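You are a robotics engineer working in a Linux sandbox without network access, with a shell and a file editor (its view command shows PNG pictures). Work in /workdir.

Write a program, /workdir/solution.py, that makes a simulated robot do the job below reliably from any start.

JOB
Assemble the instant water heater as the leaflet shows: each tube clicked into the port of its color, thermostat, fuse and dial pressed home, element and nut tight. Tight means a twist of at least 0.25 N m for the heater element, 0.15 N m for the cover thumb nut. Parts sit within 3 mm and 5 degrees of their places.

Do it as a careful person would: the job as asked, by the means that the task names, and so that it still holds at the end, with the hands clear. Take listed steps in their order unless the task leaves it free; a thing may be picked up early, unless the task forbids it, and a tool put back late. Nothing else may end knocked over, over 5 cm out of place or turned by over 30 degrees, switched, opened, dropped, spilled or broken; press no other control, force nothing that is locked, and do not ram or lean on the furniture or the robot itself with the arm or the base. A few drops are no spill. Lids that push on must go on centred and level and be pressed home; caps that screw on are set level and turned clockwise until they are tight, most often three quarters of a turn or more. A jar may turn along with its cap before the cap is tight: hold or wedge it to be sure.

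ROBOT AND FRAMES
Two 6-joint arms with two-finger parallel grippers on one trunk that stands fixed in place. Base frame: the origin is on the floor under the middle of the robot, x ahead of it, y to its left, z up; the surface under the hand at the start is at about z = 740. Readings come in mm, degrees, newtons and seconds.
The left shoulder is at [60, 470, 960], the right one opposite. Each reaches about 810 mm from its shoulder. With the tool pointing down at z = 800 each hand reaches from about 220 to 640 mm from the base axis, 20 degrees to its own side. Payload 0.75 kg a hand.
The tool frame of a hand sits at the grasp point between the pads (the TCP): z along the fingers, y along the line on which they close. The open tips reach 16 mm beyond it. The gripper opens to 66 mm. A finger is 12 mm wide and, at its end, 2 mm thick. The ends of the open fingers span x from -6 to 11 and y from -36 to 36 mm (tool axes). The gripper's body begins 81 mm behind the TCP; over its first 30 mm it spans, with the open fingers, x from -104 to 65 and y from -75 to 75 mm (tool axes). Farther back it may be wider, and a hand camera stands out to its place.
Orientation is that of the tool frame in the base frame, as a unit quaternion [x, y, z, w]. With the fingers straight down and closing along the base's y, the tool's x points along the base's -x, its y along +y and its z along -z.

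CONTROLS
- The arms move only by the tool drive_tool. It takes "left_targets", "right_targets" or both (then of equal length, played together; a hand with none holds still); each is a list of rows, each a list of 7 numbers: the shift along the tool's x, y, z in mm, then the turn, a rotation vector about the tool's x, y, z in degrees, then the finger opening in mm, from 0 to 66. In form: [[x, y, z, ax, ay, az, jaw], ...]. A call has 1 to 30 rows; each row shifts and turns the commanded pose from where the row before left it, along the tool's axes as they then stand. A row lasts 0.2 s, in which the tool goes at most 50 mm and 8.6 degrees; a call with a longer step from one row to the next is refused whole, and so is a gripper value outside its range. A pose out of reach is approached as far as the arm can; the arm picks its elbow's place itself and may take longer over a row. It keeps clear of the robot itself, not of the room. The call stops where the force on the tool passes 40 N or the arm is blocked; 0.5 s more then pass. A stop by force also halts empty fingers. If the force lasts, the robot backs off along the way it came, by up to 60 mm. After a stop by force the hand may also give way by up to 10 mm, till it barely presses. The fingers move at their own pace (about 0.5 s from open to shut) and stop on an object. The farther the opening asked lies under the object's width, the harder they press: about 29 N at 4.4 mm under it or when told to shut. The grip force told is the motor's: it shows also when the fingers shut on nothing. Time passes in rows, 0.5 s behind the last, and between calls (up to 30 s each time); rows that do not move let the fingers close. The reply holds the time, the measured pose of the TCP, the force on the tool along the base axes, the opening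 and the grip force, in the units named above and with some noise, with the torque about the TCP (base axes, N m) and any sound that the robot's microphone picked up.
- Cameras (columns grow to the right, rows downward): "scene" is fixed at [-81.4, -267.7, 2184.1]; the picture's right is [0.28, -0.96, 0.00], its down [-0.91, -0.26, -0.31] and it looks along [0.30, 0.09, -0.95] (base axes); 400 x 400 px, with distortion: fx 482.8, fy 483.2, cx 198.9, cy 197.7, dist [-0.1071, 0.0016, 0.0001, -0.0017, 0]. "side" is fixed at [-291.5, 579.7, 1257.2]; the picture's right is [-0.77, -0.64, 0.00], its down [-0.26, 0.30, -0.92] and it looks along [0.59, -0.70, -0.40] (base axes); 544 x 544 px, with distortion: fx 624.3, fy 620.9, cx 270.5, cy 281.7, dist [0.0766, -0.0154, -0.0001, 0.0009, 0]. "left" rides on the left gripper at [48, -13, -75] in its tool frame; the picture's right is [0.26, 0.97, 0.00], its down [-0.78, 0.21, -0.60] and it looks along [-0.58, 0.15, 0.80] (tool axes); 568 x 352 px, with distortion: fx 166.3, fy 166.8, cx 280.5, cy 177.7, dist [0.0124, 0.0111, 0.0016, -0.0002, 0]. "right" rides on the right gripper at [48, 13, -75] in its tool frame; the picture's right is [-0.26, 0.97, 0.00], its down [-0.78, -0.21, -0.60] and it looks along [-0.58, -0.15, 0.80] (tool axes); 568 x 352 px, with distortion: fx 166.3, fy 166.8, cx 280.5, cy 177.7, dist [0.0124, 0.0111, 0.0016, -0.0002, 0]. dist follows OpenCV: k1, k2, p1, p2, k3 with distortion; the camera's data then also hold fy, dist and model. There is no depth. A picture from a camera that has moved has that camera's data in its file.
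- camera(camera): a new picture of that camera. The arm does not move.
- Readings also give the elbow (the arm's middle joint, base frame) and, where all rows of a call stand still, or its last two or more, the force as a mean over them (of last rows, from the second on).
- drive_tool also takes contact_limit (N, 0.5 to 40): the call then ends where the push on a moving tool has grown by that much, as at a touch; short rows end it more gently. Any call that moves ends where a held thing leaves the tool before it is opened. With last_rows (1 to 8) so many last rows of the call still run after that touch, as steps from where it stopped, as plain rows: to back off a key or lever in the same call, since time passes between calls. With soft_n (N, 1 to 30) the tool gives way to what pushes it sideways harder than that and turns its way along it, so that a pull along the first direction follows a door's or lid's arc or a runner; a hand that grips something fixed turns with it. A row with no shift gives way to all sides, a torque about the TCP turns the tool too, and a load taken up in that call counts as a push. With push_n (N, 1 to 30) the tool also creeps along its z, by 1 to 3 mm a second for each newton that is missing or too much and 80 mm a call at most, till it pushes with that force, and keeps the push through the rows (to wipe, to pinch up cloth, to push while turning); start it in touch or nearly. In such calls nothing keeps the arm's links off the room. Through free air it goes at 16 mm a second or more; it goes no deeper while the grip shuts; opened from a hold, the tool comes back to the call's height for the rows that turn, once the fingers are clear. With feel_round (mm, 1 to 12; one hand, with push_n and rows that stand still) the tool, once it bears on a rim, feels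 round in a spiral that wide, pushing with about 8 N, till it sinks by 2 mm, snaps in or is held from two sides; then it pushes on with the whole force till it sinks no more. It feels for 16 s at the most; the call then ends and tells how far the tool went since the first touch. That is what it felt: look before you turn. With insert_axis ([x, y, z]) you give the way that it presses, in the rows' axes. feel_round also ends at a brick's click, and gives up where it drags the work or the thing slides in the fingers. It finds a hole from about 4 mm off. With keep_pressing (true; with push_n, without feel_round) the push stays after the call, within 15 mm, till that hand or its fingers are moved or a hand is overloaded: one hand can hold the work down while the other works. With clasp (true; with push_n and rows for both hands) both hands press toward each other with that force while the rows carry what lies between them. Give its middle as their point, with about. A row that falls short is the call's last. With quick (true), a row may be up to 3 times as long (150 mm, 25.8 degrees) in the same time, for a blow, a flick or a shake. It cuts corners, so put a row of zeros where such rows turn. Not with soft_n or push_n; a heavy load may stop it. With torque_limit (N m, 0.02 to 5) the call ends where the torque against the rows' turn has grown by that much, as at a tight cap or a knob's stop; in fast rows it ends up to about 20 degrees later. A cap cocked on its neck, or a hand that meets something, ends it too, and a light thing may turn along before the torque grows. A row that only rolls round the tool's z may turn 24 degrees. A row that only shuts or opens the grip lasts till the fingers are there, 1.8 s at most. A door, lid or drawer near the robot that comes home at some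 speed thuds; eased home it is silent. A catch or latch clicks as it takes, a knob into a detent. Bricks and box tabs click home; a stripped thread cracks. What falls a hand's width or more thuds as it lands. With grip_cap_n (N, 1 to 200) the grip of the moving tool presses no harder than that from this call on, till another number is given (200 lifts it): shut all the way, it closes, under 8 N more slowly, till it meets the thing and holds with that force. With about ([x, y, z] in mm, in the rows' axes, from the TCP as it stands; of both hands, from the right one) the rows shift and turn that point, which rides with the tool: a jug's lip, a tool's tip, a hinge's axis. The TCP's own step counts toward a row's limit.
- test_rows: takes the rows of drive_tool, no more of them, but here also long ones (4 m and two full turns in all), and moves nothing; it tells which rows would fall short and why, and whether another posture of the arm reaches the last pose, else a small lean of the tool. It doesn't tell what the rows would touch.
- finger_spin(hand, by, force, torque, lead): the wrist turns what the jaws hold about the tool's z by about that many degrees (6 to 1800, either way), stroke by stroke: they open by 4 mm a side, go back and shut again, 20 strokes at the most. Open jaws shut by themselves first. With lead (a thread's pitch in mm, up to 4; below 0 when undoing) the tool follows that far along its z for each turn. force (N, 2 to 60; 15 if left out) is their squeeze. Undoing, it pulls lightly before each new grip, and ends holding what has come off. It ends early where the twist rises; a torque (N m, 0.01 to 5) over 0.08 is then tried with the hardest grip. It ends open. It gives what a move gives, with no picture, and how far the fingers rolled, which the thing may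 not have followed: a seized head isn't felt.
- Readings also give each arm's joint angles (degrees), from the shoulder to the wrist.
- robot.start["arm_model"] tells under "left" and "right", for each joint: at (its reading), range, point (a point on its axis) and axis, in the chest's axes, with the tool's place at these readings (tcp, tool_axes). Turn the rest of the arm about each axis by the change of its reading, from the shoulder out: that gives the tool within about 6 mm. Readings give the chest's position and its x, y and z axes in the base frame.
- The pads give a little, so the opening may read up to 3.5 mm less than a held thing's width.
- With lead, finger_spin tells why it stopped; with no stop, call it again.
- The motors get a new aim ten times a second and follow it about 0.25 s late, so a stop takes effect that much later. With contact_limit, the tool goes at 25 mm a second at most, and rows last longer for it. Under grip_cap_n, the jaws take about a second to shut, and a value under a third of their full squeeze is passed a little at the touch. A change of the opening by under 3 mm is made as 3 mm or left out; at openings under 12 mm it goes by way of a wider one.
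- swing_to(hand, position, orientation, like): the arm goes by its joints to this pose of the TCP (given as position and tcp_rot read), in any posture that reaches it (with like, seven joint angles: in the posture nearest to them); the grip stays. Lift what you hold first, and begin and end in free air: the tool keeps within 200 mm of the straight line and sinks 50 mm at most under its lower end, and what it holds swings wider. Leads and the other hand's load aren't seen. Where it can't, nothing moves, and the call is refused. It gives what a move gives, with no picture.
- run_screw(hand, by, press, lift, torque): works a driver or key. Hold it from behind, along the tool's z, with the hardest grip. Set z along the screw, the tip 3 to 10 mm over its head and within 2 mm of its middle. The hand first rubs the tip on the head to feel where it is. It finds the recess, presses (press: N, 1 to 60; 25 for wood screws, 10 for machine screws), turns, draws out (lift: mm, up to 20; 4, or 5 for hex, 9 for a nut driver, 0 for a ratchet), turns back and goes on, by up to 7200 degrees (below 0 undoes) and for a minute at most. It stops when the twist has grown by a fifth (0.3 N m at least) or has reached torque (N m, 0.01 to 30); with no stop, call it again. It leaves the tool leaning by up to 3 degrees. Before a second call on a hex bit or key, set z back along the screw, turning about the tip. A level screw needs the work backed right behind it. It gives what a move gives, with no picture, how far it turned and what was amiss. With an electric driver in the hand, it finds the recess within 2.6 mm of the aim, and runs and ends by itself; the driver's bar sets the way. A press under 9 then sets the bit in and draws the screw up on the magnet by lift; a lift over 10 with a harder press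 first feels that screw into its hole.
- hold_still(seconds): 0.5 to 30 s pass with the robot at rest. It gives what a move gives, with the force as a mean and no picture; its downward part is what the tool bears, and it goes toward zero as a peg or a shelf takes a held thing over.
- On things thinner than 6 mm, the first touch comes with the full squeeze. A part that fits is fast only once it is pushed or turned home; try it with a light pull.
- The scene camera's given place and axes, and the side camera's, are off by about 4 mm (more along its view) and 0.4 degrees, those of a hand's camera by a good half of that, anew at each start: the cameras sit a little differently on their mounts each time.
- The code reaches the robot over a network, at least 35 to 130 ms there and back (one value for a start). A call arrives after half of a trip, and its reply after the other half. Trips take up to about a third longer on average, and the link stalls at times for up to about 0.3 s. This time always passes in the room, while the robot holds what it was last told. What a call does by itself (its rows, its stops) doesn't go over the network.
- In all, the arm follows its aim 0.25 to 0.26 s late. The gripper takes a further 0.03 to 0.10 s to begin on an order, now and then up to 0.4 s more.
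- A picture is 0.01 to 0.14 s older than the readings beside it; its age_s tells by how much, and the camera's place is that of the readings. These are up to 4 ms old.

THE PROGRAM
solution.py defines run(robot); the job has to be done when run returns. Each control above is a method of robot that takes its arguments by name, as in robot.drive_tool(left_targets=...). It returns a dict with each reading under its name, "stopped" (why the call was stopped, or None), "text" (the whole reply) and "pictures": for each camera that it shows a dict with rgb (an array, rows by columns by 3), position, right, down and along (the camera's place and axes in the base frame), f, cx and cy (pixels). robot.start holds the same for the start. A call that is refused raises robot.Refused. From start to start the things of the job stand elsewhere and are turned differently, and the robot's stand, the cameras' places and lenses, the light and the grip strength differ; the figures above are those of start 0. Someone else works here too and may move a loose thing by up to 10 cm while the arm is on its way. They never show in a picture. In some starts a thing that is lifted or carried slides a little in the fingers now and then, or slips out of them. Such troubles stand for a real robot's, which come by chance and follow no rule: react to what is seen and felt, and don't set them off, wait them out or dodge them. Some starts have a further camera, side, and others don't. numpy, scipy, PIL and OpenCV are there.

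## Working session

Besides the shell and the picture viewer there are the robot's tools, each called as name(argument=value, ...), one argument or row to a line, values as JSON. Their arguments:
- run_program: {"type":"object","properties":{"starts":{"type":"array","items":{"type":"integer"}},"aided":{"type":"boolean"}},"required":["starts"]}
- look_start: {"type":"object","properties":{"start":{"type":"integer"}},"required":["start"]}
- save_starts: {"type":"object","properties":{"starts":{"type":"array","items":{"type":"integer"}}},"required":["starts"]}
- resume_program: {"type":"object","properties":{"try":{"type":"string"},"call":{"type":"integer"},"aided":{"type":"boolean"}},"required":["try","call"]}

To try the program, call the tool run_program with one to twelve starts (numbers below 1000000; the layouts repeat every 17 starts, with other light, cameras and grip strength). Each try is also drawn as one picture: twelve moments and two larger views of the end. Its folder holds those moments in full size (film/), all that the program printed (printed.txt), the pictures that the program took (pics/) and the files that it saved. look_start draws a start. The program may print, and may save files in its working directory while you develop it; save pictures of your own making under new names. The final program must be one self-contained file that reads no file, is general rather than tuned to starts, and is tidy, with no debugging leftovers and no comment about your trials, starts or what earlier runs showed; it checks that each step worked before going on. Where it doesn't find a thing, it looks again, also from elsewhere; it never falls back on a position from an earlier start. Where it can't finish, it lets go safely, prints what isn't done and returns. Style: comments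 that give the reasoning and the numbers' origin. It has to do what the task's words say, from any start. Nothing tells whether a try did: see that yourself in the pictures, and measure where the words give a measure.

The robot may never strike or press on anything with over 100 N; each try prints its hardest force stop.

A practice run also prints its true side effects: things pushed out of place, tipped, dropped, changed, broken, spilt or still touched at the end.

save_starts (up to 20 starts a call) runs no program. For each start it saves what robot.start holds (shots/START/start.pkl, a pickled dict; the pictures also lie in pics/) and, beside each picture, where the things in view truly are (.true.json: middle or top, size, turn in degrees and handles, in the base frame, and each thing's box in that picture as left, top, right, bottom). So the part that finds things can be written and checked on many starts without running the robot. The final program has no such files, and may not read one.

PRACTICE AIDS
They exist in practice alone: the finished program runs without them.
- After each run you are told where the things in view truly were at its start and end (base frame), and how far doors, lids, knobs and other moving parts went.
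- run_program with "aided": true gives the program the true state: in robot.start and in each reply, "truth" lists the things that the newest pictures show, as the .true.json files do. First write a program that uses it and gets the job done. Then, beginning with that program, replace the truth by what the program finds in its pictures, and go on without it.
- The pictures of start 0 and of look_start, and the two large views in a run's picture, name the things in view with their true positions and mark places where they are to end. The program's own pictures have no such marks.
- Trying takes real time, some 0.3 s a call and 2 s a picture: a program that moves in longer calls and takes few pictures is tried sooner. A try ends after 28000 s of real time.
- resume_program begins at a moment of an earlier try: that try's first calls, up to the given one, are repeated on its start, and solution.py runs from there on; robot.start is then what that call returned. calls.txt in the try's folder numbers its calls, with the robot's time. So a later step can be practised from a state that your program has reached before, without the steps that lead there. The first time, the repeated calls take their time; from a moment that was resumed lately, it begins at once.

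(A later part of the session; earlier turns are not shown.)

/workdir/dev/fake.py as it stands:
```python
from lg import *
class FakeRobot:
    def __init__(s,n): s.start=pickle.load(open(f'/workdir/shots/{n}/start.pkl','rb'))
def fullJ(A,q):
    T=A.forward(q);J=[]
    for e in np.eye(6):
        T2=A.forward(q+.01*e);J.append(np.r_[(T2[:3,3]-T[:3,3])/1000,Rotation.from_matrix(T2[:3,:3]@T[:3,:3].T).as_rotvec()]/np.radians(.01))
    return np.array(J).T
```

```bash
cd /workdir; cat src/f_hands.py
```

```text
# ---------------------------------------------------------------- handling parts

# How far a part may be from where it is thought to be (x, y, z, then the turns about them), for a large
# and for a small one: as a rule, and after a mishap. A tenth of a pixel in a small part's outline is a
# millimetre in its distance or some degrees in its tilt, so those are left to the touch and to its flat foot.
STANDING = {True: [(8, 8, 3, 0, 0, 8), (8, 8, 5, 4, 4, 8)], False: [(8, 8, 0, 0, 0, 8), (8, 8, 5, 0, 0, 8)]}
# A held part slides along the pads and swivels between them.
IN_HAND = {True: [(1.5, 0.5, 1.5, 1, 2.5, 1.5), (4, 0.7, 4, 1.5, 7, 6)], False: [(1.5, 0.5, 0.3, 0.3, 0.5, 1.5), (4, 0.7, 1, 0.3, 2, 6)]}
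CLEARLY = 0.14                             # the gain in support for which a mishap is believed
FINGER_ROOM = 18                           # the fingers open this much wider than a part to take it
EMPTY = 2                                  # shut fingers that read less hold nothing
HOVER = 16                                 # a long move ends within about 8 mm of its goal's height


# The tool leans by `lean` throughout; it grips at `turn` from the part's own x and ends at `yaw`.
Plan = collections.namedtuple("Plan", "cost arm lean turn yaw")


def holding(kind, turn, lean):
    """The tool's pose, in a part's frame, when it grips that part. A leaning fingertip's lower
    corner dips, so the grip is that much higher."""
    axes = tool_axes(turn, lean)
    height = kind.grip + (TIP_FRONT - PINCH[0]) * abs(np.sin(np.radians(lean))) * 0.7
    return pose(axes, [0, 0, height] - axes @ (PINCH + [0, kind.aside, 0]))


def rolled(tool, angle):
    """The tool's pose after a turn about the line through PINCH."""
    return tool @ upright(PINCH, angle) @ upright(-PINCH)


def yaw_of(tool):
    """The yaw that tool_axes would be given for this pose."""
    return heading(tool[:3, 1]) - 90


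class Handler:
    """Takes parts up and sets them down; knows where the case and the parts stand."""

    def __init__(self, robot):
        self.robot, self.ears = robot, Ears()
        self.left, self.right = Arm(robot, "left", self.ears), Arm(robot, "right", self.ears)
        self.parts, self.case, self.case_lost = all_parts(), None, False
        # The held part, its pose in the tool's frame (now, and when it was gripped), and the plan by which it is carried.
        self.part = self.hold = self.gripped = self.carrying = None

    def named(self, name):
        return next(part for part in self.parts if part.name == name)

    def holds(self, arm):
        return self.part is not None and self.carrying.arm is arm

    def solids(self, but=None):
        return [planes for part in self.parts if part is not but and part.place is not None and part is not self.part
                for planes in placed(part.kind.shape.solids, part.place)]

    def obstacles(self, but=None):
        stand = box(600, 1400, 0, STAND_TOP, STAND_FRONT - 300)
        return [stand, *placed(CASE_BULK, self.case), *self.solids(but)]

    # ---- planning

    def cost(self, arm, tool, opening, stroke, obstacles, depth):
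        """How awkward the tool's pose is, with a stroke straight up from it and with the fingers
        reaching `depth` down the sides of a part."""
        if not (arm.reaches(tool) and arm.reaches(shifted(tool, z=stroke))):
            return np.inf
        joints, points = arm.joints_for(tool), hand_points(opening)
        wanted = np.minimum(12, 0.3 * (TIP_Z - points[:, 2]))
        room = clearance(carry(tool, points), obstacles)
        if room.min() < -6:
            return np.inf
        crowding = np.max(wanted - room)
        # On the shoulder's slanting arc the fingers should come down beside the part, not onto it.
        arc = arm.jacobian(joints, PINCH)[:, 1]
        sweep = abs(arc @ tool[:3, 1] / arc[2]) * min(depth, 24)
        # An elbow near straight makes the arm's height uncertain.
        return (3 * max(0, crowding) + max(0, sweep - 4) + abs(joints[5]) / 45 + abs(joints[3]) / 8
                + max(0, 22 - joints[4]) + max(0, 30 - joints[2] + arm.crank) / 5)

    def plan(self, arm, part, target, entry, source=None):
        """The least awkward way for this arm to take the part from its place to `target`."""
        kind, obstacles = part.kind, self.obstacles(part)
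        source = part.place if source is None else source
        best = Plan(np.inf, arm, 0, 0, 0)
        for lean in range(0, 40, 3):
            if lean / 2 >= best.cost:
                break

            def cost(place, turn, width, stroke):
                return self.cost(arm, place @ holding(kind, turn, lean), width + FINGER_ROOM, stroke, obstacles, kind.top - kind.grip)

            put = functools.cache(lambda turn, width: (cost(target, turn, width, entry), turn))
            for turn, width in kind.widths.items():
                here = lean / 2 + cost(source, turn, width, kind.draw)
                if here < best.cost:
                    there, end_turn = min(put(other % 360, width) for other in range(turn, turn + 360, kind.period if kind.keyed else 15))
                    if here + there < best.cost:
                        best = Plan(here + there, arm, lean, turn, heading(target[:3, 0]) + end_turn)
        return best

    # ---- getting there

    def move(self, arm, joints, stay_high):
        """Go high enough for the hand and what it holds to pass over everything."""
        points = hand_points(OPEN)
        if self.holds(arm):
            points = np.r_[points, carry(self.hold, np.r_[self.part.kind.shape.corners, [[0, 0, 0]]])]
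        tops = [part.place[2, 3] + part.kind.top for part in self.parts if part.place is not None and part is not self.part]
        level = max([PLATE + 58, *tops]) + 20
        arm.travel(arm.over(joints, points, level) if stay_high else joints, points, level)

    def park(self, arm):
        if not arm.parked:
            side = np.sign(arm.shoulder[1])
            self.move(arm, arm.joints_for(pose(tool_axes(-15 * side), arm.shoulder + [290, -80 * side, 40])), True)
            arm.parked = True

    def travel(self, arm, joints, stay_high=False):
        """One arm works at a time, while the other waits before its shoulder."""
        self.park(self.left if arm is self.right else self.right)
        arm.parked = False
        self.move(arm, joints, stay_high)

    def off_line(self, arm, goal, point):
        """If the shoulder alone took a point of the tool to its height at `goal`: the joints
        there, and how far off it would be in x, y and yaw."""
        joints, wanted = arm.joints, carry(goal, point)
        for _ in range(2):
            rate = arm.jacobian(joints, point)[2, 1]
            joints = joints + SHOULDER * (wanted - carry(arm.true_pose(joints), point))[2] / rate
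        tool = arm.true_pose(joints)
        return joints, np.r_[(wanted - carry(tool, point))[:2], wrapped(yaw_of(goal) - yaw_of(tool))]

    def line_up(self, arm, goal, point, within):
        """Bring the point onto the shoulder's arc through its goal. The wrist does the last
        3.5 mm, which tilts the tool by a degree at most."""
        joints, miss = self.off_line(arm, goal, point)
        tilt = np.linalg.norm(to_twist(inverse(goal) @ arm.true_pose(joints))[3:])
        if np.hypot(*miss[:2]) > 3.5 or tilt > 3:
            arm.follow(np.linspace(arm.joints, arm.joints_for(goal) + arm.joints - joints, 4), 8)
        for _ in range(3):
            joints, miss = self.off_line(arm, goal, point)
            if np.hypot(*miss[:2]) < within and abs(miss[2]) < 0.8:
                break
            turning = [wrapped(yaw_of(arm.true_pose(joints + step)) - yaw_of(arm.true_pose(joints))) for step in np.eye(6)[3:]]
            step = np.linalg.solve(np.vstack([arm.jacobian(joints, point)[:2, 3:], turning]), miss)
            arm.nudge(np.clip(0.85 * step, -3, 3))

    def lower(self, arm, goal, point, gap, within):
        """Let the shoulder bring the point to `gap` above its goal, give or take `within`."""
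        owed = 0
        for _ in range(6):
            before = carry(arm.tool, point)[2]
            depth = before - carry(goal, point)[2] - gap
            if abs(depth) < within or owed > 8:
                return
            step = depth - 2 if depth > 6 or depth < 0 else depth
            arm.dip(step)
            owed = max(0, owed + step - before + carry(arm.tool, point)[2])

    def touch_down(self, arm, height):
        """Go down till something stops the hand; `height()` tells how far off that should be."""
        arm.dip(max(height() - 2, 3))
        heights = [height()]
        for _ in range(8):
            arm.dip(3.5)
            heights.append(height())
            # Friction alone can hold the shoulder through one step, but not through two.
            if len(heights) > 2 and heights[-3] - heights[-1] < 2:
                return heights[-2]
        raise Trouble("nothing was felt under the hand")

    # ---- looking

    def in_the_way(self, picture, but=None):
        """The solids of all parts but one, with the held part where it is in this picture."""
        held = placed(self.part.kind.shape.solids, picture.tool @ self.hold) if self.part not in (None, but) else []
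        return held + self.solids(but)

    def see_standing(self, picture, part, reach):
        """Measure a part that stands in view, within about `reach` of where it was seen."""
        screens = self.in_the_way(picture, part) + ([] if part.fitted else part.kind.holder(part.place))
        usual, mishap = (measure_widely(part.kind.shape, part.place, sigma, [picture], grid(reach, 4), 1.5 * reach, screens=screens)
                         for sigma in STANDING[part.kind.large])
        # In the hand's shadow a dark part shows its outline only.
        if max(usual.support, mishap.support) < (0.3 if part.found_again else 0.52):
            part.lose()
            raise Trouble(f"the {part.name} is not where it was seen")
        part.place = (mishap if mishap.support > usual.support + CLEARLY else usual).place

    def see_held(self, arm, picture):
        """Measure how the part lies in the fingers: first as it was gripped, then as if it had slid."""
        if arm.opening < EMPTY:
            raise Trouble(f"the {self.part.name} has left the fingers")
        kind, guess, pivot = self.part.kind, picture.tool @ self.gripped, inverse(self.gripped) @ pose(origin=PINCH)
        usual, mishap = IN_HAND[kind.large]
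        match = measure(kind.shape, guess, usual, [picture], spans=(3, 2, 1.5), pivot=pivot)
        if match.support < 0.8:
            starts = [share * step for step in np.diag(mishap)[[0, 2, 4, 5]] for share in (0.5, -0.5, 1, -1)]
            other = measure_widely(kind.shape, guess, mishap, [picture], starts, 8, pivot, spans=(5, 3, 2, 1.5))
            # Close behind a small part, the rim of its seat looks much like its foot.
            if other.support > max(match.support + CLEARLY, 0.5 if kind.large else 0.72):
                match, self.gripped = other, inverse(picture.tool) @ other.place
        if match.support > 0.5:
            self.hold = inverse(picture.tool) @ match.place
        # A small part is always measured from the same start, lest the errors of many pictures add up.
        if kind.large:
            self.gripped = self.hold
        return match.support > 0.5

    def see_case(self, picture):
        """Measure the case anew: near the hand the picture is truer than the arm's model."""
        screens = self.in_the_way(picture)
        match = measure(CASE, self.case, (1.5, 1.5, 1, 0.3, 0.3, 0.5), [picture], screens=screens)
        if match.count < 40:
            return              # too little of it is in view to tell
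        if match.support < 0.6:
            # The case stands loose, and tightening a thread can turn it by some degrees.
            starts = [(*start[:5], turn) for start in grid(7, 7) for turn in (0, -4, 4)]
            match = measure_widely(CASE, self.case, (6, 6, 2, 0.5, 0.5, 4), [picture], starts, spans=(7, 4, 3, 2, 1.5), screens=screens)
        self.case_lost = match.support < 0.5
        if self.case_lost:
            raise Trouble("the case is not where it was seen")
        self.move_case(match.place)

    def move_case(self, place):
        for part in self.parts:
            if part.fitted:
                part.place = place @ inverse(self.case) @ part.place
        self.case = place

    # ---- taking and leaving

    def straddle(self, arm, part, goal, feel):
        """Bring the open fingers down on both sides of a part, to the tool pose `goal()`."""
        kind = part.kind

        def over_ledge():
            tips = [(x, side * arm.opening / 2, TIP_Z) for x in (TIP_BACK, TIP_FRONT) for side in (1, -1)]
            return carry(arm.tool, tips)[:, 2].min() - part.place[2, 3] - kind.ledge

        # The fingers come down beside the part only once it has been seen from just above.
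        self.travel(arm, arm.raised(arm.joints_for(goal()), kind.top - kind.grip + 22))
        self.see_standing(arm.look(), part, 8)
        self.line_up(arm, goal(), PINCH, 2)
        if feel and kind.ledge is not None:
            # A picture cannot tell a small thing's height to the millimetre; a touch beside it can.
            rise = self.touch_down(arm, over_ledge)
            part.place = shifted(part.place, z=rise if abs(rise) < 8 else 0)
        self.lower(arm, goal(), PINCH, 4, 2.5)
        self.see_standing(arm.look(), part, 4)
        self.line_up(arm, goal(), PINCH, 1.2)
        self.lower(arm, goal(), PINCH, 0, 1)

    def shut(self, arm, width):
        """Shut the fingers; tell whether they hold something of that width. The pads give up to 3.5 mm."""
        arm.grip(0)
        return width - 4 < arm.opening < width + 1.5

    def pick(self, part, plan):
        arm, kind, first_yaw = plan.arm, part.kind, heading(part.place[:3, 0])

        def goal():
            place = part.place if kind.keyed else upright(part.place[:3, 3], first_yaw)
            return place @ holding(kind, plan.turn, plan.lean)

        arm.jaw = min(OPEN, kind.widths[plan.turn] + FINGER_ROOM)
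        self.straddle(arm, part, goal, feel=True)
        if not self.shut(arm, kind.widths[plan.turn]):
            part.lose()
            raise Trouble(f"the fingers shut to {arm.opening:.0f} mm on the {part.name}")
        self.part, self.hold, self.carrying = part, inverse(arm.tool) @ part.place, plan
        self.hold[1, 3] += kind.aside - carry(self.hold, (0, 0, kind.grip))[1]
        self.gripped = self.hold
        arm.slide(kind.draw + 4)

    def held_goal(self, target, yaw):
        """The tool's pose that stands the held part upright on `target`, with the tool at that
        yaw or, if the part's own turn matters, at the nearest one that suits it."""
        tool = inverse(self.hold)
        turn = yaw - yaw_of(tool)
        if self.part.kind.keyed:
            turn += wrapped(heading(target[:3, 0]) - turn, self.part.kind.period)
        return upright(target[:3, 3], turn) @ tool

    def foot(self, arm):
        return (arm.tool @ self.hold)[:3, 3]

    def let_go(self, arm):
        part = self.part
        arm.relax()
        part.place = arm.tool @ self.hold
        self.part = None
        arm.grip(arm.opening + 11)
        arm.slide(part.kind.top - part.kind.grip + 8)
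        arm.take_over()
```

```bash
cd /workdir; cat src/g_find.py src/i_job.py
```

```text
# ---------------------------------------------------------------- finding things

# Spots that the hands look at from above, near enough that two views share every place the arms
# reach: the table before the right arm, before the left arm and between them, then the stand.
SPOTS = [(330, -450), (480, -450), (480, -300), (330, -300), (330, 150), (480, 150), (480, 300), (330, 300),
         (330, 0), (480, 0), (480, -150), (330, -150), (330, -600), (170, -150), (170, 0), (170, 150)]
VIEW_HEIGHT, VIEW_REACH = 1000, 210
FARTHEST = 640                 # the arms reach no farther; the leaflet, with its drawings of the parts, stands beyond

# Views of the case for calibrating an arm: the tool's yaw and lean, and its place (outward,
# sideways, up) from the plate's middle, as seen from the shoulder. The left arm has to lean to get there.
SURVEY = {"right": [(0, 0, 10, 0, 130), (70, 0, 0, 20, 110), (-70, 0, 0, -20, 110), (0, 30, 40, 0, 110), (0, 0, -100, 0, 100)],
          "left": [(0, 20, 0, 0, 140), (0, 35, 20, 0, 120), (50, 15, -20, 20, 120), (-50, 15, -20, -20, 120), (0, 0, -150, 0, 100)]}

# Searches for the case (sigma, starts, spans): before an arm is calibrated, and while it is.
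ROUGHLY = ((20, 20, 10, 5, 5, 8), grid(36, 12), (10, 8, 6, 4, 3, 2, 1.5))
NEARLY = ((10, 10, 5, 3, 3, 3), grid(6, 6), (6, 4, 3, 2, 1.5))

# A sighting's score is the share of its edges that show, times how well its colours do. Over two
# views, parts score 0.45 or more but for glare or shade; print and shadows seldom reach 0.35.
SURE, FAIR = 0.45, 0.36

Sighting = collections.namedtuple("Sighting", "score place")


def apart(place, other):
    return np.hypot(*(place - other)[:2, 3])


class Finder(Handler):
    """Finds the case and the parts with the hands' cameras."""

    def look_from(self, arm, tool):
        if not self.holds(arm):
            arm.jaw = OPEN
        self.travel(arm, arm.joints_for(tool), stay_high=True)
        picture = arm.look()
        if not arm.fingers_seen:
            arm.find_fingers(picture)
        if self.holds(arm):
            picture.screens += placed(self.part.kind.shape.solids, picture.tool @ self.hold)
        return picture

    def arm_for(self, point):
        return self.right if point[1] < 75 else self.left

    def look_at(self, spot):
        """A picture with the fingers pointing at the spot, as nearly straight down as the arm
        allows; None if it can't be had."""
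        arm = self.arm_for(spot)
        for lean in (0, 8, -8, 16, -16, 24, -24, 32, -32, 40):
            axes = tool_axes(heading(spot - arm.shoulder[:2]), lean)
            tool = pose(axes, (*spot, TRAY) + axes[:, 2] * (VIEW_HEIGHT - TRAY) / axes[2, 2])
            if arm.reaches(tool, bend=24):
                picture = self.look_from(arm, tool)
                picture.spot, picture.reach = spot, VIEW_REACH
                return picture

    def spots_by(self, point):
        """Two spots just beyond a point: looking at them, the hand has it in view clear of the fingers."""
        outward = about_z(heading(point - self.arm_for(point).shoulder))
        return [(point + outward @ (45, side, 0))[:2] for side in (-45, 45)]

    def ground(self, part, points):
        """The points at the height that the part's foot would have there."""
        if part.kind is HOUSING:
            return np.c_[points, np.full(len(points), PLATE)]
        points = np.c_[points, np.where(points[:, 0] < STAND_FRONT, STAND_TOP, TRAY + part.kind.perch)].astype(float)
        cover = self.named("cover")
        for place, middle, half, top in ((self.case, 0, (86, 66), 0), (cover.place, -6, (81, 43), 35)):
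            if place is not None:
                on_it = (np.abs(carry(inverse(place), points)[:, :2] - (middle, 0)) < half).all(1)
                points[on_it, 2] = place[2, 3] + top
        return points

    def fitted_solids(self, case):
        """The solids of the fitted parts, were the case at this pose."""
        return [planes for part in self.parts if part.fitted for planes in placed(part.kind.shape.solids, case @ part.seat)]

    def in_view(self, part, picture, feet):
        screens = [] if part.kind is HOUSING else placed(CASE_BULK[:1], shifted(self.case, z=-2))
        near = (np.abs(feet[:, :2] - picture.spot) < picture.reach).all(1) & (feet[:, 0] < FARTHEST)
        near[near] = picture.shows(feet[near] + [0, 0, part.kind.shape.patches[0][1][0, 2]], screens)
        return near

    def sightings(self, part, picture):
        """Where a picture may show the part: found by its colours, then measured by its edges."""
        kind, marks = part.kind, np.arange(-picture.reach, picture.reach, 2.5)
        feet = self.ground(part, np.stack(np.meshgrid(marks, marks), -1).reshape(-1, 2) + picture.spot)
        turns = np.arange(0, 360, 5) if kind.period == 360 else [0]
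        found = []
        for place in colour_matches(kind.shape, part.colour, picture, feet[self.in_view(part, picture, feet)], turns):
            if kind.period == 360:
                # Large things show the error of the arm's model, which may not be calibrated yet.
                match = measure_widely(kind.shape, place, (8, 8, 6, 3, 3, 6), [picture], grid(5, 5), spans=(6, 4, 3, 2, 1.5),
                                       screens=self.fitted_solids(place) if kind is HOUSING else ())
            else:
                starts = [(0, 0, 0, 0, 0, turn) for turn in range(0, kind.period or 1, 20)]
                sigma = (4, 4, 1 + kind.top / 20, 0, 0, 90)
                match = measure_widely(kind.shape, place, sigma, [picture], starts, spans=(3, 2, 1.5), screens=kind.holder(place))
            found.append(Sighting(match.support * colour_score(kind.shape, part.colour, picture, match.place),
                                  upright((*match.place[:2, 3], place[2, 3]), heading(match.place[:3, 0]))))
        return found

    def agreed(self, part, views):
        """The sightings that other views bear out. One view alone can take the top of a tall
        thing for a low thing behind it; from elsewhere that would lie in another place."""
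        for sighting in itertools.chain(*views.values()):
            votes = {picture: max((other for other in found if apart(other.place, sighting.place) < 15),
                                  key=lambda other: other.score, default=Sighting(0, None))
                     for picture, found in views.items()}
            scores = sorted(vote.score for picture, vote in votes.items()
                            if vote.score or self.in_view(part, picture, sighting.place[None, :3, 3])[0])
            if len(scores) > 1 and scores[-2]:
                nearest = min((picture for picture in votes if votes[picture].score > 0.8 * scores[-1]),
                              key=lambda picture: apart(picture.camera, sighting.place))
                # Glare or a finger may spoil a view, so the two best count the most.
                yield Sighting((np.sqrt(scores[-1] * scores[-2]) * 2 + np.mean(scores)) / 3, votes[nearest].place)

    def vacant(self, part, place):
        """Whether nothing that is known stands there: ports and collets look much like the nut."""
        return clearance(place[None, :3, 3] + [0, 0, part.kind.top - 4], self.obstacles(part))[0] > 3

    def allot(self, views, least):
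        """Give each part the best sighting that scores `least`."""
        claims = [(sighting, part) for part in views for sighting in self.agreed(part, views[part])]
        for (score, place), part in sorted(claims, key=lambda claim: -claim[0].score):
            if score > least and part.place is None and self.vacant(part, place):
                part.place, part.score = place, score

    def find(self, parts, near=None):
        """Look from spot after spot, the nearest first, till all these parts are found."""
        spots, followed = list(np.array(SPOTS, float)), []
        if near is not None:
            spots = self.spots_by(near) + sorted(spots, key=lambda spot: np.linalg.norm(spot - near[:2]))
        for part in parts:
            part.lose()
        views = {part: {} for part in parts}
        while spots and views:
            picture = self.look_at(spots.pop(0))
            for part in views if picture else ():
                views[part][picture] = self.sightings(part, picture)
            # With nothing to go by, nothing is settled before both trays have been seen.
            if near is None and len(spots) > len(SPOTS) - 8 and not followed:
                continue
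            self.allot(views, SURE)
            self.report_find(parts, picture)
            views = {part: views[part] for part in views if part.place is None}
            hints = [sighting for part in views for sighting in itertools.chain(*views[part].values())
                     if sighting.score > FAIR and self.vacant(part, sighting.place)
                     and all(apart(sighting.place, place) > 20 for place in followed)]
            if hints and len(followed) < 4:
                followed.append(max(hints, key=lambda sighting: sighting.score).place)
                spots[:0] = self.spots_by(followed[-1][:3, 3])
        self.allot(views, FAIR)

    def locate(self, part):
        if part.place is None:
            self.find([part], part.last_seen)
        if part.place is None:
            raise Trouble(f"the {part.name} cannot be found")
        return part.place

    def overviews(self):
        """Pictures of the whole table: the fixed camera's, then the hands' from spot after spot."""
        self.park(self.left)
        self.park(self.right)
        picture = Picture(self.robot.camera(camera="scene")["pictures"]["scene"])
        picture.spot, picture.reach = np.mean(SPOTS, 0), 500
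        yield picture
        for spot in sorted(np.array(SPOTS, float), key=lambda spot: abs(spot[1] - picture.spot[1])):
            yield from filter(None, [self.look_at(spot)])

    def find_case(self):
        """Find the case by its red and blue ports, and make sure of it from close by."""
        case = Part("case", HOUSING, (0, 0), 0, 0, 0)
        for overview in self.overviews():
            for score, place in sorted(self.sightings(case, overview), key=lambda sighting: -sighting.score)[:1]:
                picture = self.view_case(self.right, place, *SURVEY["right"][0]) if score > 0.25 else None
                match = picture and self.measure_case(picture, place, ROUGHLY)
                if match and match.support > 0.55:
                    self.case_lost = False
                    return self.move_case(upright((*match.place[:2, 3], PLATE), heading(match.place[:3, 0])))
        raise Trouble("the case cannot be found")

    def view_case(self, arm, case, yaw, lean, *offset):
        """A picture from one of the survey's poses, drawn in as far as the arm needs; None if it is out of reach."""
        outward = heading(case[:3, 3] - arm.shoulder)
        for back in range(0, 200, 5):
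            tool = pose(tool_axes(outward + yaw, lean), case[:3, 3] + about_z(outward) @ np.subtract(offset, (back, 0, 0)))
            if arm.reaches(tool, bend=24):
                return self.look_from(arm, tool)

    def measure_case(self, picture, guess, search):
        sigma, starts, spans = search
        return measure_widely(CASE, guess, sigma, [picture], starts, spans=spans, screens=self.fitted_solids(guess))

    def survey(self, arm):
        """Calibrate an arm on the case. The right arm's measure of it is the one that counts."""
        sightings = []
        for view in SURVEY[arm.side]:
            picture = self.view_case(arm, self.case, *view)
            match = picture and self.measure_case(picture, self.case, NEARLY if sightings else ROUGHLY)
            if match and match.support > 0.5:
                sightings.append((picture, match.place))
                self.case = arm.calibrate(sightings, self.case, known=arm is self.left)
        if len(sightings) < 3 or not arm.fingers_seen:
            raise Trouble(f"the {arm.side} hand's camera could not be calibrated")


# ---------------------------------------------------------------- the job

# The arms share little room over the table, but both reach the stand's top with an upright tool.
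# The cover waits there, and the plain end of its top serves as a table for handing small parts over.
COVER_REST = upright((120, 40, STAND_TOP), -90)
PLAIN_END = upright((48, -14, 35))
TRIES = 8


class Job(Fitter):
    """The leaflet's steps."""

    def __init__(self, robot):
        super().__init__(robot)
        self.done = []

    def best_plan(self, part, target, entry, source=None):
        return min((self.plan(arm, part, target, entry, source) for arm in (self.right, self.left)), key=lambda plan: plan.cost)

    def take(self, part, target, entry):
        """Pick the part up, unless it is held already, in the way that suits `target`."""
        if self.part is None:
            self.locate(part)
            plan = self.best_plan(part, target, entry)
            if plan.cost == np.inf:
                part.lose()
                raise Trouble(f"the {part.name} is out of reach")
            self.pick(part, plan)

    def rest_cover(self, cover):
        if self.part is cover or apart(self.locate(cover), COVER_REST) > 30:
            self.take(cover, COVER_REST, 10)
            self.set_down(lambda: COVER_REST)

    def hand_over(self, part):
        cover = self.named("cover")
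        self.take(part, self.locate(cover) @ PLAIN_END, 10)
        self.set_down(lambda: cover.place @ PLAIN_END, lambda picture: self.see_standing(picture, cover, 8))

    def fetch(self, part):
        """Take the part up, by way of the stand if no hand gets it to its seat with ease."""
        cover, stroke = self.named("cover"), part.entry + HOVER
        if self.part is None and part.kind.ledge is not None and not cover.fitted:
            self.locate(cover)
            self.locate(part)
            stop = COVER_REST if part is cover else COVER_REST @ PLAIN_END
            direct, onward = (self.best_plan(part, self.seat(part), stroke, source) for source in (part.place, stop))
            if direct.cost > max(8, onward.cost + 6) and self.best_plan(part, stop, 10).arm is not onward.arm:
                self.persist(cover, self.rest_cover)
                if part is not cover:
                    self.persist(part, self.hand_over)
        self.take(part, self.seat(part), stroke)

    def put_in(self, part):
        # Someone may move a loose part even from its seat, before this one is fetched or meanwhile.
        if part.onto and self.part is None:
            self.see_seated(self.right, part.onto)
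        self.fetch(part)
        arm, yaw = self.carrying.arm, self.carrying.yaw
        if part.onto:
            self.hover(arm, yaw, self.seat(part))
            self.see_seated(arm, part.onto)
        if not self.insert(arm, yaw):
            # The next try begins with a fresh grip.
            self.put_back()
            part.regrips += 1
            raise Trouble(f"the {part.name} does not go into its seat")
        self.let_go(arm)
        if not part.fast:
            self.see_seated(arm, part)

    def install(self, part):
        """One step of the leaflet, from wherever an earlier attempt left off."""
        kind = part.kind
        if part.onto and not part.onto.fitted:
            self.put_back()
            self.persist(part.onto, self.install)
        if not part.fitted:
            self.put_in(part)
        elif not (part.fast and kind.clicks):
            self.see_seated(self.right, part)
        if kind.twist and not part.fast:
            self.screw(part)
        if kind.face and not part.fast:
            self.press_from_above(part)
        if kind.face and not part.fast and (kind.clicks or self.height(part) > 1.5):
            self.press_from_above(part)
        # A click is proof enough; else the picture, which is good to a millimetre, has to show the part down.
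        if kind.clicks and part.fast:
            part.place = self.seat(part)
        if self.height(part) > 2.5:
            part.fitted, part.fast = part.caught, False
            raise Trouble(f"the {part.name} stands {self.height(part):.1f} mm high")
        self.note_done(part, self.height(part), part.fast and kind.clicks)

    def draw_back(self):
        """Get the hands clear after a trouble. What is still held stays held, unless it is fast."""
        for arm in (self.right, self.left):
            if arm.parked:
                continue
            if self.holds(arm) and self.part.fast:
                self.part = None
            if arm.jaw == 0 and not self.holds(arm):
                arm.grip(max(arm.opening + 11, 20))
            arm.take_over()
            if self.holds(arm) and arm.opening < EMPTY:
                self.part.place = arm.tool @ self.hold
                self.part.lose()
                self.part = None
            arm.slide(np.clip(self.part.entry + 10 - self.above_home(arm), 25, 90) if self.holds(arm) else 30)

    def persist(self, part, step):
        """Do a step, beginning anew as often as need be."""
        for attempt in range(TRIES):
            try:
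                if attempt:
                    self.draw_back()
                if self.case_lost:
                    self.find_case()
                if attempt == TRIES // 2 and part:
                    # Perhaps one part has been taken for another.
                    self.find([other for other in self.parts if not other.fitted and other.kind is not COVER and other is not self.part])
                return step(part)
            except Trouble as trouble:
                print(f"Trouble: {trouble}.")
                self.note_trouble()
        raise GivenUp

    def mend(self):
        """Press home again what was heard coming loose. Under the cover only the dial can do that."""
        covered, missing = self.named("cover").fitted, self.clicks_due() - self.ears.clicks
        if missing > 0 and covered and not self.named("dial").fitted:
            return
        for part in self.parts:
            if missing > 0 and part.fast and part.kind.clicks and not (covered and part.kind in (THERMOSTAT, FUSE)):
                part.caught = part.fast = False
                self.persist(part, self.install)
                missing -= part.fast
                part.caught = part.fast = True
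        self.ears.clicks = self.clicks_due()

    def get_ready(self, _):
        for arm in (self.right, self.left):
            arm.take_over()
        self.find_case()
        self.survey(self.right)
        self.survey(self.left)
        self.find(self.parts)

    def assemble(self):
        def farthest_first(parts):
            return sorted(parts, key=lambda part: -np.linalg.norm(self.seat(part)[:3, 3] - self.right.shoulder))

        self.persist(None, self.get_ready)
        # Within a step of the leaflet the far ports come first, so the hand needn't reach past a tube.
        self.parts = [part for _, alike in itertools.groupby(self.parts, lambda part: part.kind) for part in farthest_first(alike)]
        for part in self.parts:
            self.persist(part, self.install)
            self.mend()
            self.done.append(part)

    def put_back(self, anyhow=False):
        if self.part:
            origin = self.part.place
            self.set_down(lambda: origin, anyhow=anyhow)

    def leave(self):
        """Put back what is still held, and take both hands away."""
        for step in (self.draw_back, lambda: self.put_back(anyhow=True), lambda: self.park(self.right), lambda: self.park(self.left)):
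            try:
                step()
            except Trouble as trouble:
                print(f"Trouble: {trouble}.")


def run(robot):
    job = Job(robot)
    try:
        job.assemble()
    except GivenUp:
        print("Not done:", ", ".join(part.name for part in job.parts if part not in job.done))
    job.leave()
```

```bash
cd /workdir; cat src/h_steps.py; cat dev/dbg.py dev/full.py dev/mk.sh
```

```text
# ---------------------------------------------------------------- fitting parts

# Where a part is offered to its seat, try by try (mm): the seats catch it from about 1.5 mm off.
OFFERS = [(0, 0), (0, 0), (1.6, 0), (-1.6, 0), (0, 1.6), (0, -1.6), (0, 0)]
IN_FINGERS = (8, 13, 18, 22, 26)       # N; under more a part slides up between the pads
FROM_ABOVE = (10, 18, 24, 29, 34)      # N; the robot stops by itself where it reads 40
CHECKS = [(0, 10, 0, 0, 90), (60, 10, 0, 0, 90), (-60, 10, 0, 0, 90)]       # views of a seat, given as in SURVEY
SPIN_ROOM = 10                         # the fingers open this much for the way back of a stroke


class Fitter(Finder):
    """Puts parts into their seats and makes them fast."""

    def seat(self, part, height=0):
        return self.case @ shifted(part.seat, z=height)

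    def height(self, part):
        return part.place[2, 3] - self.seat(part)[2, 3]

    def above_home(self, arm):
        return self.foot(arm)[2] - self.seat(self.part)[2, 3]

    def hover(self, arm, yaw, target):
        """Carry the held part to high over `target`."""
        self.travel(arm, arm.raised(arm.joints_for(self.held_goal(target, yaw)), HOVER), stay_high=True)

    def approach(self, arm, yaw, target, see_base):
        """Bring the held part's foot to 3 mm over `target()`, looking again and again on the way
        down at the part and, with `see_base`, at what it goes onto."""
        def goal_seen(close):
            picture = arm.look()
            # Close over a collet, a tube's foot does not show against it.
            if not (close and self.part.kind is TUBE):
                self.see_held(arm, picture)
            if see_base:
                see_base(picture)
            return self.held_goal(target(), yaw)

        if np.linalg.norm(self.foot(arm) - target()[:3, 3]) > 25 or self.part.kind is TUBE:
            self.hover(arm, yaw, target())
            above = arm.raised(arm.joints_for(goal_seen(close=False)), HOVER)
            if np.abs(above - arm.joints).max() > 0.3:
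                arm.follow(np.linspace(arm.joints, above, 4), 25)
        for gap, within in ((6, 2), (3, 0.6)):
            goal = goal_seen(close=True)
            self.line_up(arm, goal, self.hold[:3, 3], within)
            self.lower(arm, goal, self.hold[:3, 3], gap, 2)

    def set_down(self, target, see_base=None, anyhow=False):
        """Stand the held part on `target()`; unless `anyhow`, keep it if it lands on something else."""
        part, arm = self.part, self.carrying.arm
        self.approach(arm, self.carrying.yaw, lambda: shifted(target(), z=part.kind.draw - 2), see_base)
        if part.kind.draw > 12:
            arm.slide(8 - part.kind.draw, 4)
        level = target()[2, 3]
        if self.touch_down(arm, lambda: self.foot(arm)[2] - level) > 10 and not anyhow:
            raise Trouble(f"the {part.name} met something on its way down")
        self.let_go(arm)
        part.place = upright((*part.place[:2, 3], level), heading(part.place[:3, 0]))

    def slide_in(self, arm, yaw):
        """Lower the held part from just over its seat; tell whether it got as far as it slides freely."""
        part, circled = self.part, 0
        for _ in range(16):
            before = self.above_home(arm)
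            wanted = max(part.rest - 2.5, part.entry - 3.5 if before > part.entry - 2 else before - 10)
            if before < part.entry - 2 and wanted > part.rest + 10:
                # Over a long way the shoulder's arc would stray from the seat's axis.
                arm.follow(arm.line(arm.joints, self.held_goal(self.seat(part, wanted), yaw)), 4)
                stuck = self.above_home(arm) > before - 3
            else:
                arm.dip(np.clip(before - wanted, 2, 7))
                stuck = self.above_home(arm) > before - 0.6 * np.clip(before - wanted, 2, 7) or wanted < part.rest
            if stuck:
                # Borne down by about 4 N, the part drops as the circle takes it over the opening.
                before = self.above_home(arm)
                arm.circle(self.hold[:3, 3], 2.8)
                circled = 0 if self.above_home(arm) < before - 1.5 else circled + 1
            if stuck and self.above_home(arm) < part.rest + 2:
                return True
            if circled == (1 if before > part.entry - 2 else 2):
                break
        return False

    def insert(self, arm, yaw):
        """Put the held part into its seat, and press it if it clicks; tell whether it is in."""
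        part, mute = self.part, 0
        for offer in OFFERS:
            # The cover hides the case from the hand that holds it.
            self.approach(arm, yaw, lambda: shifted(self.seat(part, part.entry), *offer), None if part.kind is COVER else self.see_case)
            if self.slide_in(arm, yaw):
                clicks, mute = self.ears.clicks, mute + 1
                if part.kind.clicks:
                    self.press(arm, part, self.hold[:3, 3], lambda: self.above_home(arm), IN_FINGERS)
                    # Without a click it may be on the seat's rim or beside it, so it is let go only as a last resort.
                    if part.fast or self.ears.clicks > clicks or (part.regrips >= 2 and mute == 3):
                        return True
                # On the rim of its shallow seat the gasket stands hardly higher than in it.
                elif part.kind is not GASKET or self.in_seat(arm.look(), part) is not None:
                    return True
            arm.relax()
            arm.slide(max(6, part.entry + 10 - self.above_home(arm)))
            if mute == 3 and part.kind.clicks:
                break           # the pressing may have skewed it in the fingers
        return False

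    def clicks_due(self):
        return sum(part.fast and part.kind.clicks for part in self.parts)

    def press(self, arm, part, point, left, forces):
        """Press straight down, harder and harder, till the part clicks; `left()` is the way still to go."""
        # The dial can lever the thermostat loose, and then presses that back in before it clicks itself.
        wanted = 1 + (self.clicks_due() if part.kind is DIAL else min(self.clicks_due(), self.ears.clicks))
        for force in forces:
            try:
                arm.ease(arm.pushing(arm.joints_for(shifted(arm.tool, z=-np.clip(left(), 0, 3))), force, point))
            except Stopped:
                break
            if self.ears.clicks >= wanted or left() < -5 or arm.reply[arm.side + "_force"][2] > 32:
                break
        if self.ears.clicks >= wanted:
            part.fitted = part.caught = part.fast = True

    def press_from_above(self, part):
        """Press a part that stands in its seat with the fingertips, which cannot slide as a grip does."""
        kind, (height, opening) = part.kind, part.kind.face
        obstacles, choices = self.obstacles(part), []
        for arm, lean, turn in itertools.product((self.right, self.left), range(0, 40, 4), kind.widths):
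            # A leaning fingertip presses with its front corner.
            axes, point = tool_axes(turn, lean), np.array([TIP_FRONT - 1 if lean else 3.8, 0, TIP_Z])
            tool = pose(axes, [0, 0, height] - axes @ point)
            choices.append((lean / 2 + self.cost(arm, self.seat(part) @ tool, opening, 12, obstacles, 0), arm, tool, point))
        cost, arm, tool, point = min(choices, key=lambda choice: choice[0])
        if cost == np.inf:
            raise Trouble(f"the top of the {part.name} is out of reach")
        above = arm.raised(arm.joints_for(self.seat(part) @ tool), kind.top - height + part.rest + HOVER)
        arm.jaw = opening + 20
        if np.abs(above - arm.joints).max() < 12 and not arm.parked:
            arm.follow(np.linspace(arm.joints, above, 4), 10)
        else:
            self.travel(arm, above)
        self.see_seated(arm, part)
        arm.grip(opening)
        goal = self.seat(part, self.height(part)) @ tool
        self.line_up(arm, goal, point, 1)
        self.lower(arm, goal, point, 3, 2)
        self.line_up(arm, goal, point, 1)
        arm.dip(6)
        self.press(arm, part, point, lambda: carry(arm.tool, point)[2] - self.seat(part, height)[2, 3], FROM_ABOVE)
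        arm.relax()
        arm.slide(kind.top - height + 12)
        arm.take_over()
        arm.grip(OPEN - 20)
        if not part.fast:
            self.see_seated(arm, part)

    def in_seat(self, picture, part):
        """The part's pose if the picture shows it in its seat, home or still resting on it."""
        self.see_case(picture)
        kind, seat = part.kind, self.seat(part)
        guess = seat if kind.keyed else upright(seat[:3, 3], heading(part.place[:3, 0]))
        starts = [(0, 0, z, 0, 0, turn) for z in {0, part.rest} for turn in ((0, -15, 15) if kind is ELEMENT else (0,))]
        # A gasket that misses lies beside its seat; the other parts can only stand too high.
        sigma = (2, 2, 0.3, 0.3, 0.3, 8) if kind is GASKET else (0.3, 0.3, 5, 0.3, 0.3, 8)
        screens = self.in_the_way(picture, part) + placed(CASE.solids, self.case)
        match = measure_widely(kind.shape, guess, sigma, [picture], starts, screens=screens)
        offset = (inverse(seat) @ match.place)[:3, 3]
        # The boss under the gasket has the same outline, so only the colour shows that it is there.
        there = kind is not GASKET or colour_score(kind.shape, None, picture, match.place) > 0.25
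        if there and match.support > 0.5 and np.hypot(*offset[:2]) < 2 and -3 < offset[2] < part.rest + 3:
            return match.place

    def see_seated(self, arm, part):
        """Make sure that a part is in its seat: from where the hand is, if that is near, else from over that seat."""
        for view in (None, *CHECKS) if apart(arm.tool, self.seat(part)) < 120 else CHECKS:
            picture = self.view_case(arm, self.case @ upright((*part.seat[:2, 3], 0)), *view) if view else arm.look()
            place = self.in_seat(picture, part) if picture else None
            if place is not None:
                part.place, part.fitted = place, True
                return
        part.fitted = part.caught
        raise Trouble(f"the {part.name} is not seen in its seat")

    # ---- threads

    def plan_strokes(self, arm, part):
        """The tool's pose on the seat, and the rolls from and to which it turns without touching anything."""
        kind, seat, obstacles = part.kind, self.seat(part), self.obstacles(part)
        points = hand_points(kind.widths[0] + SPIN_ROOM)
        points, choices = points[points[:, 2] < TIP_Z - 4], []
        for lean, swing in itertools.product(range(0, 30, 2), (0, -25, 25)):
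            tool = holding(kind, heading(seat[:3, 3] - arm.shoulder) - heading(seat[:3, 0]) + swing, lean)
            if not arm.reaches(seat @ tool, bend=26):
                continue
            # Rolled about a leaning axis, the pads tilt on the part; they bear up to 5 degrees.
            widest = 145 if lean <= 5 else int(np.degrees(np.arcsin(5 / lean)))
            free = np.array([roll for roll in range(-widest, widest + 1, 3)
                             if clearance(carry(seat @ rolled(tool, roll), points), obstacles).min() > 3.5])
            for run in np.split(free, np.flatnonzero(np.diff(free) > 3) + 1):
                if len(run) > 5:
                    spare = max(0, np.ptp(run) - 200) / 2
                    choices.append((np.ptp(run) - 2 * spare - 3 * lean - abs(swing) / 5, tool, run[0] + spare, run[-1] - spare))
            if choices and max(choice[0] for choice in choices) > 60:
                break
        if not choices:
            raise Trouble(f"there is no room to turn the {part.name}")
        return max(choices, key=lambda choice: choice[0])[1:]

    def stroke(self, arm, angle, twist, torques):
        """Turn the gripped part clockwise in steps, adding the torque read at each to `torques`.

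        Returns the angle turned and the twist reached, which is the torque beyond that of free
        turning. The stroke ends once the part stands still, since slipping pads wander off it.
        """
        steps, twists = int(np.ceil(angle / 20)), []
        for step in range(1, steps + 1):
            arm.roll(angle / steps)
            torques.append(-arm.tool[:3, 2] @ arm.reply[arm.side + "_wrist_torque"])
            twists.append(torques[-1] - np.median(torques))
            # A reading is good to 0.05 N m, so one has to be well over the mark or two just over it.
            reached = max(twists[-1] - 0.08, min(twists[-2:]) - 0.01 if step > 1 else 0)
            if reached >= twist or (step > 2 and min(twists[-3:]) > twist / 2):
                break
        if twist <= reached < twist + 0.1:
            arm.roll(5)         # a little more, since friction in the wrist reads as twist, too
        return angle * step / steps, reached

    def screw(self, part):
        """Turn a part that rests on its thread, stroke by stroke, till it is tight."""
        arm, kind, width = self.right, part.kind, part.kind.widths[0]
        tool, first, last = self.plan_strokes(arm, part)

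        def goal():
            # One height serves from the first turn to the last: the part sinks by 5 mm only.
            return upright((*part.place[:2, 3], self.seat(part)[2, 3]), heading(self.case[:3, 0])) @ rolled(tool, first)

        # The wrist's friction reads 0.1 to 0.2 N m; the readings of free turning soon replace this guess.
        torques, turned, twist, hard_strokes, missed = [0.15] * 3, 0, 0, 0, 0
        arm.jaw = width + SPIN_ROOM
        # 5 mm of a 1 mm thread are 1800 degrees.
        while not part.fast and turned < 3200 and hard_strokes < 4 and missed < 4:
            # Hundreds of rows let the commanded pose drift, so every third stroke begins with a fresh look.
            self.straddle(arm, part, goal, feel=False)
            for left in (2, 1, 0):
                angle = 0
                if self.shut(arm, width):
                    if turned < 300:
                        arm.dip(3)          # till the thread has taken, the part needs bearing down
                    angle, twist = self.stroke(arm, last - first, kind.twist, torques)
                    self.report(arm, part, turned + angle, torques[-10:])
                    arm.roll(-1)
                turned, hard_strokes, missed = turned + angle, hard_strokes + (twist > kind.twist / 2), 0 if angle else missed + 1
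                part.caught, part.fast = part.caught or turned > 360, twist >= kind.twist
                arm.grip(width + SPIN_ROOM)
                if part.fast or not angle or not left:
                    break
                arm.roll(1 - angle)
                self.line_up(arm, goal(), PINCH, 1.5)
                self.lower(arm, goal(), PINCH, 0, 1.8)
            arm.slide(kind.top - kind.grip + 12)
            arm.take_over()
            self.see_seated(arm, part)
        if not part.fast:
            raise Trouble(f"the {part.name} took a twist of {twist:.2f} N m only")


import pickle, time, traceback
np.set_printoptions(suppress=True, linewidth=200, precision=2)
LOG = [];SAID=[]
def say(*a): SAID.append(' '.join(map(str,a)))
print=say
def truth(reply, name):
    return [t for t in reply.get("truth", []) if t["name"] == name]
def tpose(t, z=None):
    return upright([t["centre"][0], t["centre"][1], t["foot_top_z"][0] if z is None else z], t["yaw"])
def keep(tag, pic, **k):
    pic.rgb8 = pic.__dict__.get('rgb8',pic.rgb.astype("uint8")); d = dict(pic.__dict__); del d["rgb"];d.pop("tinted",0)
    LOG.append((tag, d, k))
def dump():
    pickle.dump(LOG, open("log.pkl", "wb"))
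def state(tag,arm,**k):
    r=arm.reply;s=arm.side
    LOG.append((tag,None,dict(k,side=s,aim=arm.aim.copy(),q=arm.joints.copy(),F=np.array(r.get(s+'_mean force',r[s+'_force'])),M=np.array(r[s+'_wrist_torque']),tool=arm.tool,open=arm.opening,gf=r[s+'_gripper_force'],jr=np.delete(r[s+'_joint angles'],2),pos=np.array(r[s+'_position']),quat=np.array(r[s+'_tcp_rot']),text=extra(r),t=r['t'],stopped=r['stopped'])))
def extra(r):
    return ' | '.join(l for l in r['text'].split('\n') if not l.startswith(('t:','left_','right_','chest','left joints','right joints','stops so')))[:300]
def _wrap(cls,name):
    f=getattr(cls,name)
    def g(self,*a,**k):
        q0=self.joints.copy()
        try: return f(self,*a,**k)
        finally: state(name,self,q0=q0,goal=a[0] if name in('nudge','dip') else (a[0][-1] if name=='follow' else None))
    setattr(cls,name,g)
for _n in('follow','circle','roll','nudge','dip','ease','grip'): _wrap(Arm,_n)
_note=Arm.note
def note(self,reply):
    _note(self,reply)
    if extra(reply) and reply['t']>0 and extra(reply)!='heard: snap': say('   !',round(reply['t']),extra(reply))
Arm.note=note
TN={'gasket':'heater gasket','fuse':'thermal fuse','thermostat':'thermostat','element':'heater element','thumb nut':'cover thumb nut','dial':'thermostat dial','white tube':'white vent tube','blue tube':'blue inlet tube','red tube':'red outlet tube','cover':'wiring cover'}
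def tilt(P): return Rotation.from_matrix(P[:3,:3]@about_z(-heading(P[:3,0]))).as_rotvec(degrees=True)[:2]

_look=Arm.look
def look(self):
    self.pic=_look(self);return self.pic
Arm.look=look
_ss=Handler.see_standing
def ss(self,pic,part,reach):
    pl=part.place
    try: _ss(self,pic,part,reach)
    except Trouble as e:
        keep('lost',pic,name=part.name,place=pl);raise
    keep('standing',pic,name=part.name,place=part.place)
Handler.see_standing=ss
def rel(H,arm,part):
    P=inverse(H.case)@arm.tool@H.hold;return P[:3,3]-part.seat[:3,3],tilt(P)
_sh=Handler.see_held
def sh(self,arm,pic):
    ok=_sh(self,arm,pic);keep('held' if ok else 'heldlost',pic,case=self.case,name=self.part.name,place=pic.tool@self.hold)
    if not ok: TR.append('?')
    return ok
Handler.see_held=sh
_sc=Handler.see_case
def sc(self,pic):
    try: _sc(self,pic)
    except Trouble:
        keep('caselost',pic,case=self.case);raise
Handler.see_case=sc
_se=Fitter.in_seat
def se(self,pic,part):
    pl=_se(self,pic,part);ok=pl is not None;keep('seated' if ok else 'unseated',pic,case=self.case,name=part.name,place=pl if ok else self.seat(part))
    if not ok: TR.append('u')
    return pl
Fitter.in_seat=se
def report(self,arm,part,turned,torques):
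    LOG.append(('stroke',None,dict(t=arm.reply['t'],name=part.name,turned=turned,torques=(100*np.array(torques)).astype(int),z=carry(arm.tool,PINCH)[2])))
Fitter.report=report
def report_find(self,parts,pic):
    LOG.append(('find',None,dict(t=now(self),found={p.name:(p.place,p.score) for p in parts if p.place is not None},sought=[p.name for p in parts])))
_la=Finder.look_at
def la(self,spot):
    pic=_la(self,spot)
    if pic: keep('over',pic,case=self.case)
    return pic
Finder.look_at=la
Finder.report_find=report_find
_si=Fitter.slide_in
TR=[]
def si(self,arm,yaw):
    a=rel(self,arm,self.part)[0];ok=_si(self,arm,yaw);b=rel(self,arm,self.part)[0];TR.append('+' if ok else '-')
    LOG.append(('trial',None,dict(t=arm.reply['t'],name=self.part.name,a=a,b=b,ok=ok,F=arm.reply[arm.side+'_force'][2],lean=self.carrying.lean)));return ok
Fitter.slide_in=si
def note_done(self,part,h,c):
    tr=''.join(TR);say('%s:%s%d%s%s'%(part.name[:3],self.carrying.arm.side[0],self.carrying.lean,tr,'c' if c else '%.1f'%h));TR.clear()
    LOG.append(('done',None,dict(t=now(self),name=part.name)))
Job.note_done=note_done
def now(H): return round(max(H.left.reply['t'],H.right.reply['t']))
def note_trouble(self):
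    say('   t',now(self),''.join(TR),[l.split(' in ')[-1] for l in traceback.format_exc().split('\n') if 'File' in l and ' in g' not in l][1:]);TR.clear()
Job.note_trouble=note_trouble
_run=run
def run(robot):
    try: main(robot)
    except Exception:
        say(''.join(l[-60:]+';' for l in traceback.format_exc().split('\n') if 'File' in l and ' in g' not in l).replace('  File "solution.py", line',''),traceback.format_exc().split('\n')[-2][:150])
    dump();open('say.txt','w').write('\n'.join(SAID))

def main(robot): _run(robot)
#!/bin/bash
cd /workdir
if [ "$1" = final ]; then cat src/[a-z]_*.py > solution.py; else cat src/[a-z]_*.py dev/dbg.py dev/${1:-exp}.py > solution.py; fi
python3 -m py_compile solution.py && cat src/[a-z]_*.py > dev/core.py
```

```bash
cd /workdir; cat dev/t26.py dev/vw.py dev/fs4.py; ls runs | tail -30; ls runs/027_start24
```

```text
from vw import *
import glob,os,core,time
def patches(r,z):
    CASE.patches.clear()
    for c in('red','blue'): CASE.patch(c,ring(r,z,*PORTS[c],8),ring(22,6,*PORTS[c],8))
sets=[]
for run in ('027_start24','027_start38','027_start19','027_start18','027_start20'):
    L=load(run);done=[];n=0
    for i,(tag,p,k) in enumerate(L):
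        if tag=='done': done.append(k['name'])
        if tag=='seated': case=k['case']
        if tag=='over' and k['case'] is not None and p.shows(k['case'][None,:3,3])[0] and np.abs(k['case'][:2,3]-p.spot).max()<190:
            n+=1
            if (not done and n>1) or (run[9:]=='24' and n>12) or n>16: continue
            sets.append((run,i,p,list(done),case if done else k['case']))
    del L

for r,z in ((9.2,11.8),(11,8),(11.3,5)):
    patches(r,z);out=[]
    for run,i,p,done,case in sets:
        H=Job(FakeRobot(0));H.case=case
        for pt in H.parts: pt.fitted=pt.name in done
        S=sorted(H.sightings(Part('case',HOUSING,(0,0),0,0,0),p),key=lambda s:-s.score)
        good=[s.score for s in S if apart(s.place,case)<10 and abs(wrapped(heading(s.place[:3,0])-heading(case[:3,0])))<8]
        bad=[s.score for s in S if s.score not in good]
        out.append('%s/%d:%.2f,%.2f'%(run[9:],len(done),max(good,default=0),max(bad,default=0)))
    print(r,z,' '.join(out))
from fake import *
KN={p.name:p.kind for p in all_parts()}
def view(run,sel=None,half=90,sc=2.1,cols=4,out='/workdir/v/a.png',marks=True):
    ims=[]
    for i,(tag,p,k) in enumerate(load(run)):
        if p is None or (sel and not sel(i,tag,k)): continue
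        mk=[];scr=[]
        if k.get('place') is not None and k.get('name'):
            sh=KN[k['name']].shape;mk.append((drawn(p,sh,k['place']),(0,255,0)));scr=placed(sh.solids,k['place'])
        if k.get('case') is not None: mk.append((drawn(p,CASE,k['case'],scr),(255,0,255)))
        ims.append(zoom(p,carry(p.tool,[0,0,22]),half,sc,f"{i} {tag} {k.get('name')}"[:34],mk if marks else (),1.2))
    sheet(ims,cols,out)
if __name__=='__main__': view(sys.argv[1])
# offline finder scores on the first search of each start of a run (pictures tagged 'over')
from fs import *
import multiprocessing as mp
def one(s):
    run=f'{sys.argv[1]}_start{s}';L=load(run);H=Job(FakeRobot(s%17));P=[]
    for tag,p,k in L:
        if tag in('standing','lost'): break
        if tag=='over' and k['case'] is not None: P.append(p);H.case=k['case']
    T=truths(s%17)
    views={part:{p:H.sightings(part,p) for p in P} for part in H.parts}
    H.allot(views,0.2);out=str(s)
    for part in H.parts:
        if part.name not in TN: continue
        tr=np.array([t['centre'][:2] for t in T if t['name']==TN[part.name]])
        if not len(tr): continue
        d=lambda x:np.linalg.norm(tr-x.place[:2,3],axis=1).min()
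        A=list(H.agreed(part,views[part]));S=[x for f in views[part].values() for x in f]
        tru=[max([x.score for x in A if np.linalg.norm(t-x.place[:2,3])<25],default=0) for t in tr]
        fal=max([x.score for x in A if d(x)>=25 and H.vacant(part,x.place)],default=0)
        out+=f" {part.name[:3]} {min(tru)*100:.0f}/{fal*100:.0f}"
    print(out,flush=True)
with mp.Pool(2) as P: P.map(one,list(map(int,sys.argv[2:])),1)
025_start4
025_start6
025_start9
026_start1
026_start10
026_start11
026_start12
026_start14
026_start2
026_start3
026_start5
026_start6
026_start7
026_start8
026_start9
027_start17
027_start18
027_start19
027_start20
027_start24
027_start25
027_start29
027_start30
027_start31
027_start32
027_start33
027_start38
028_start24
029_start24
030_start24
calls.txt
film
film.png
log.pkl
pics
printed.txt
say.txt
solution.py
```

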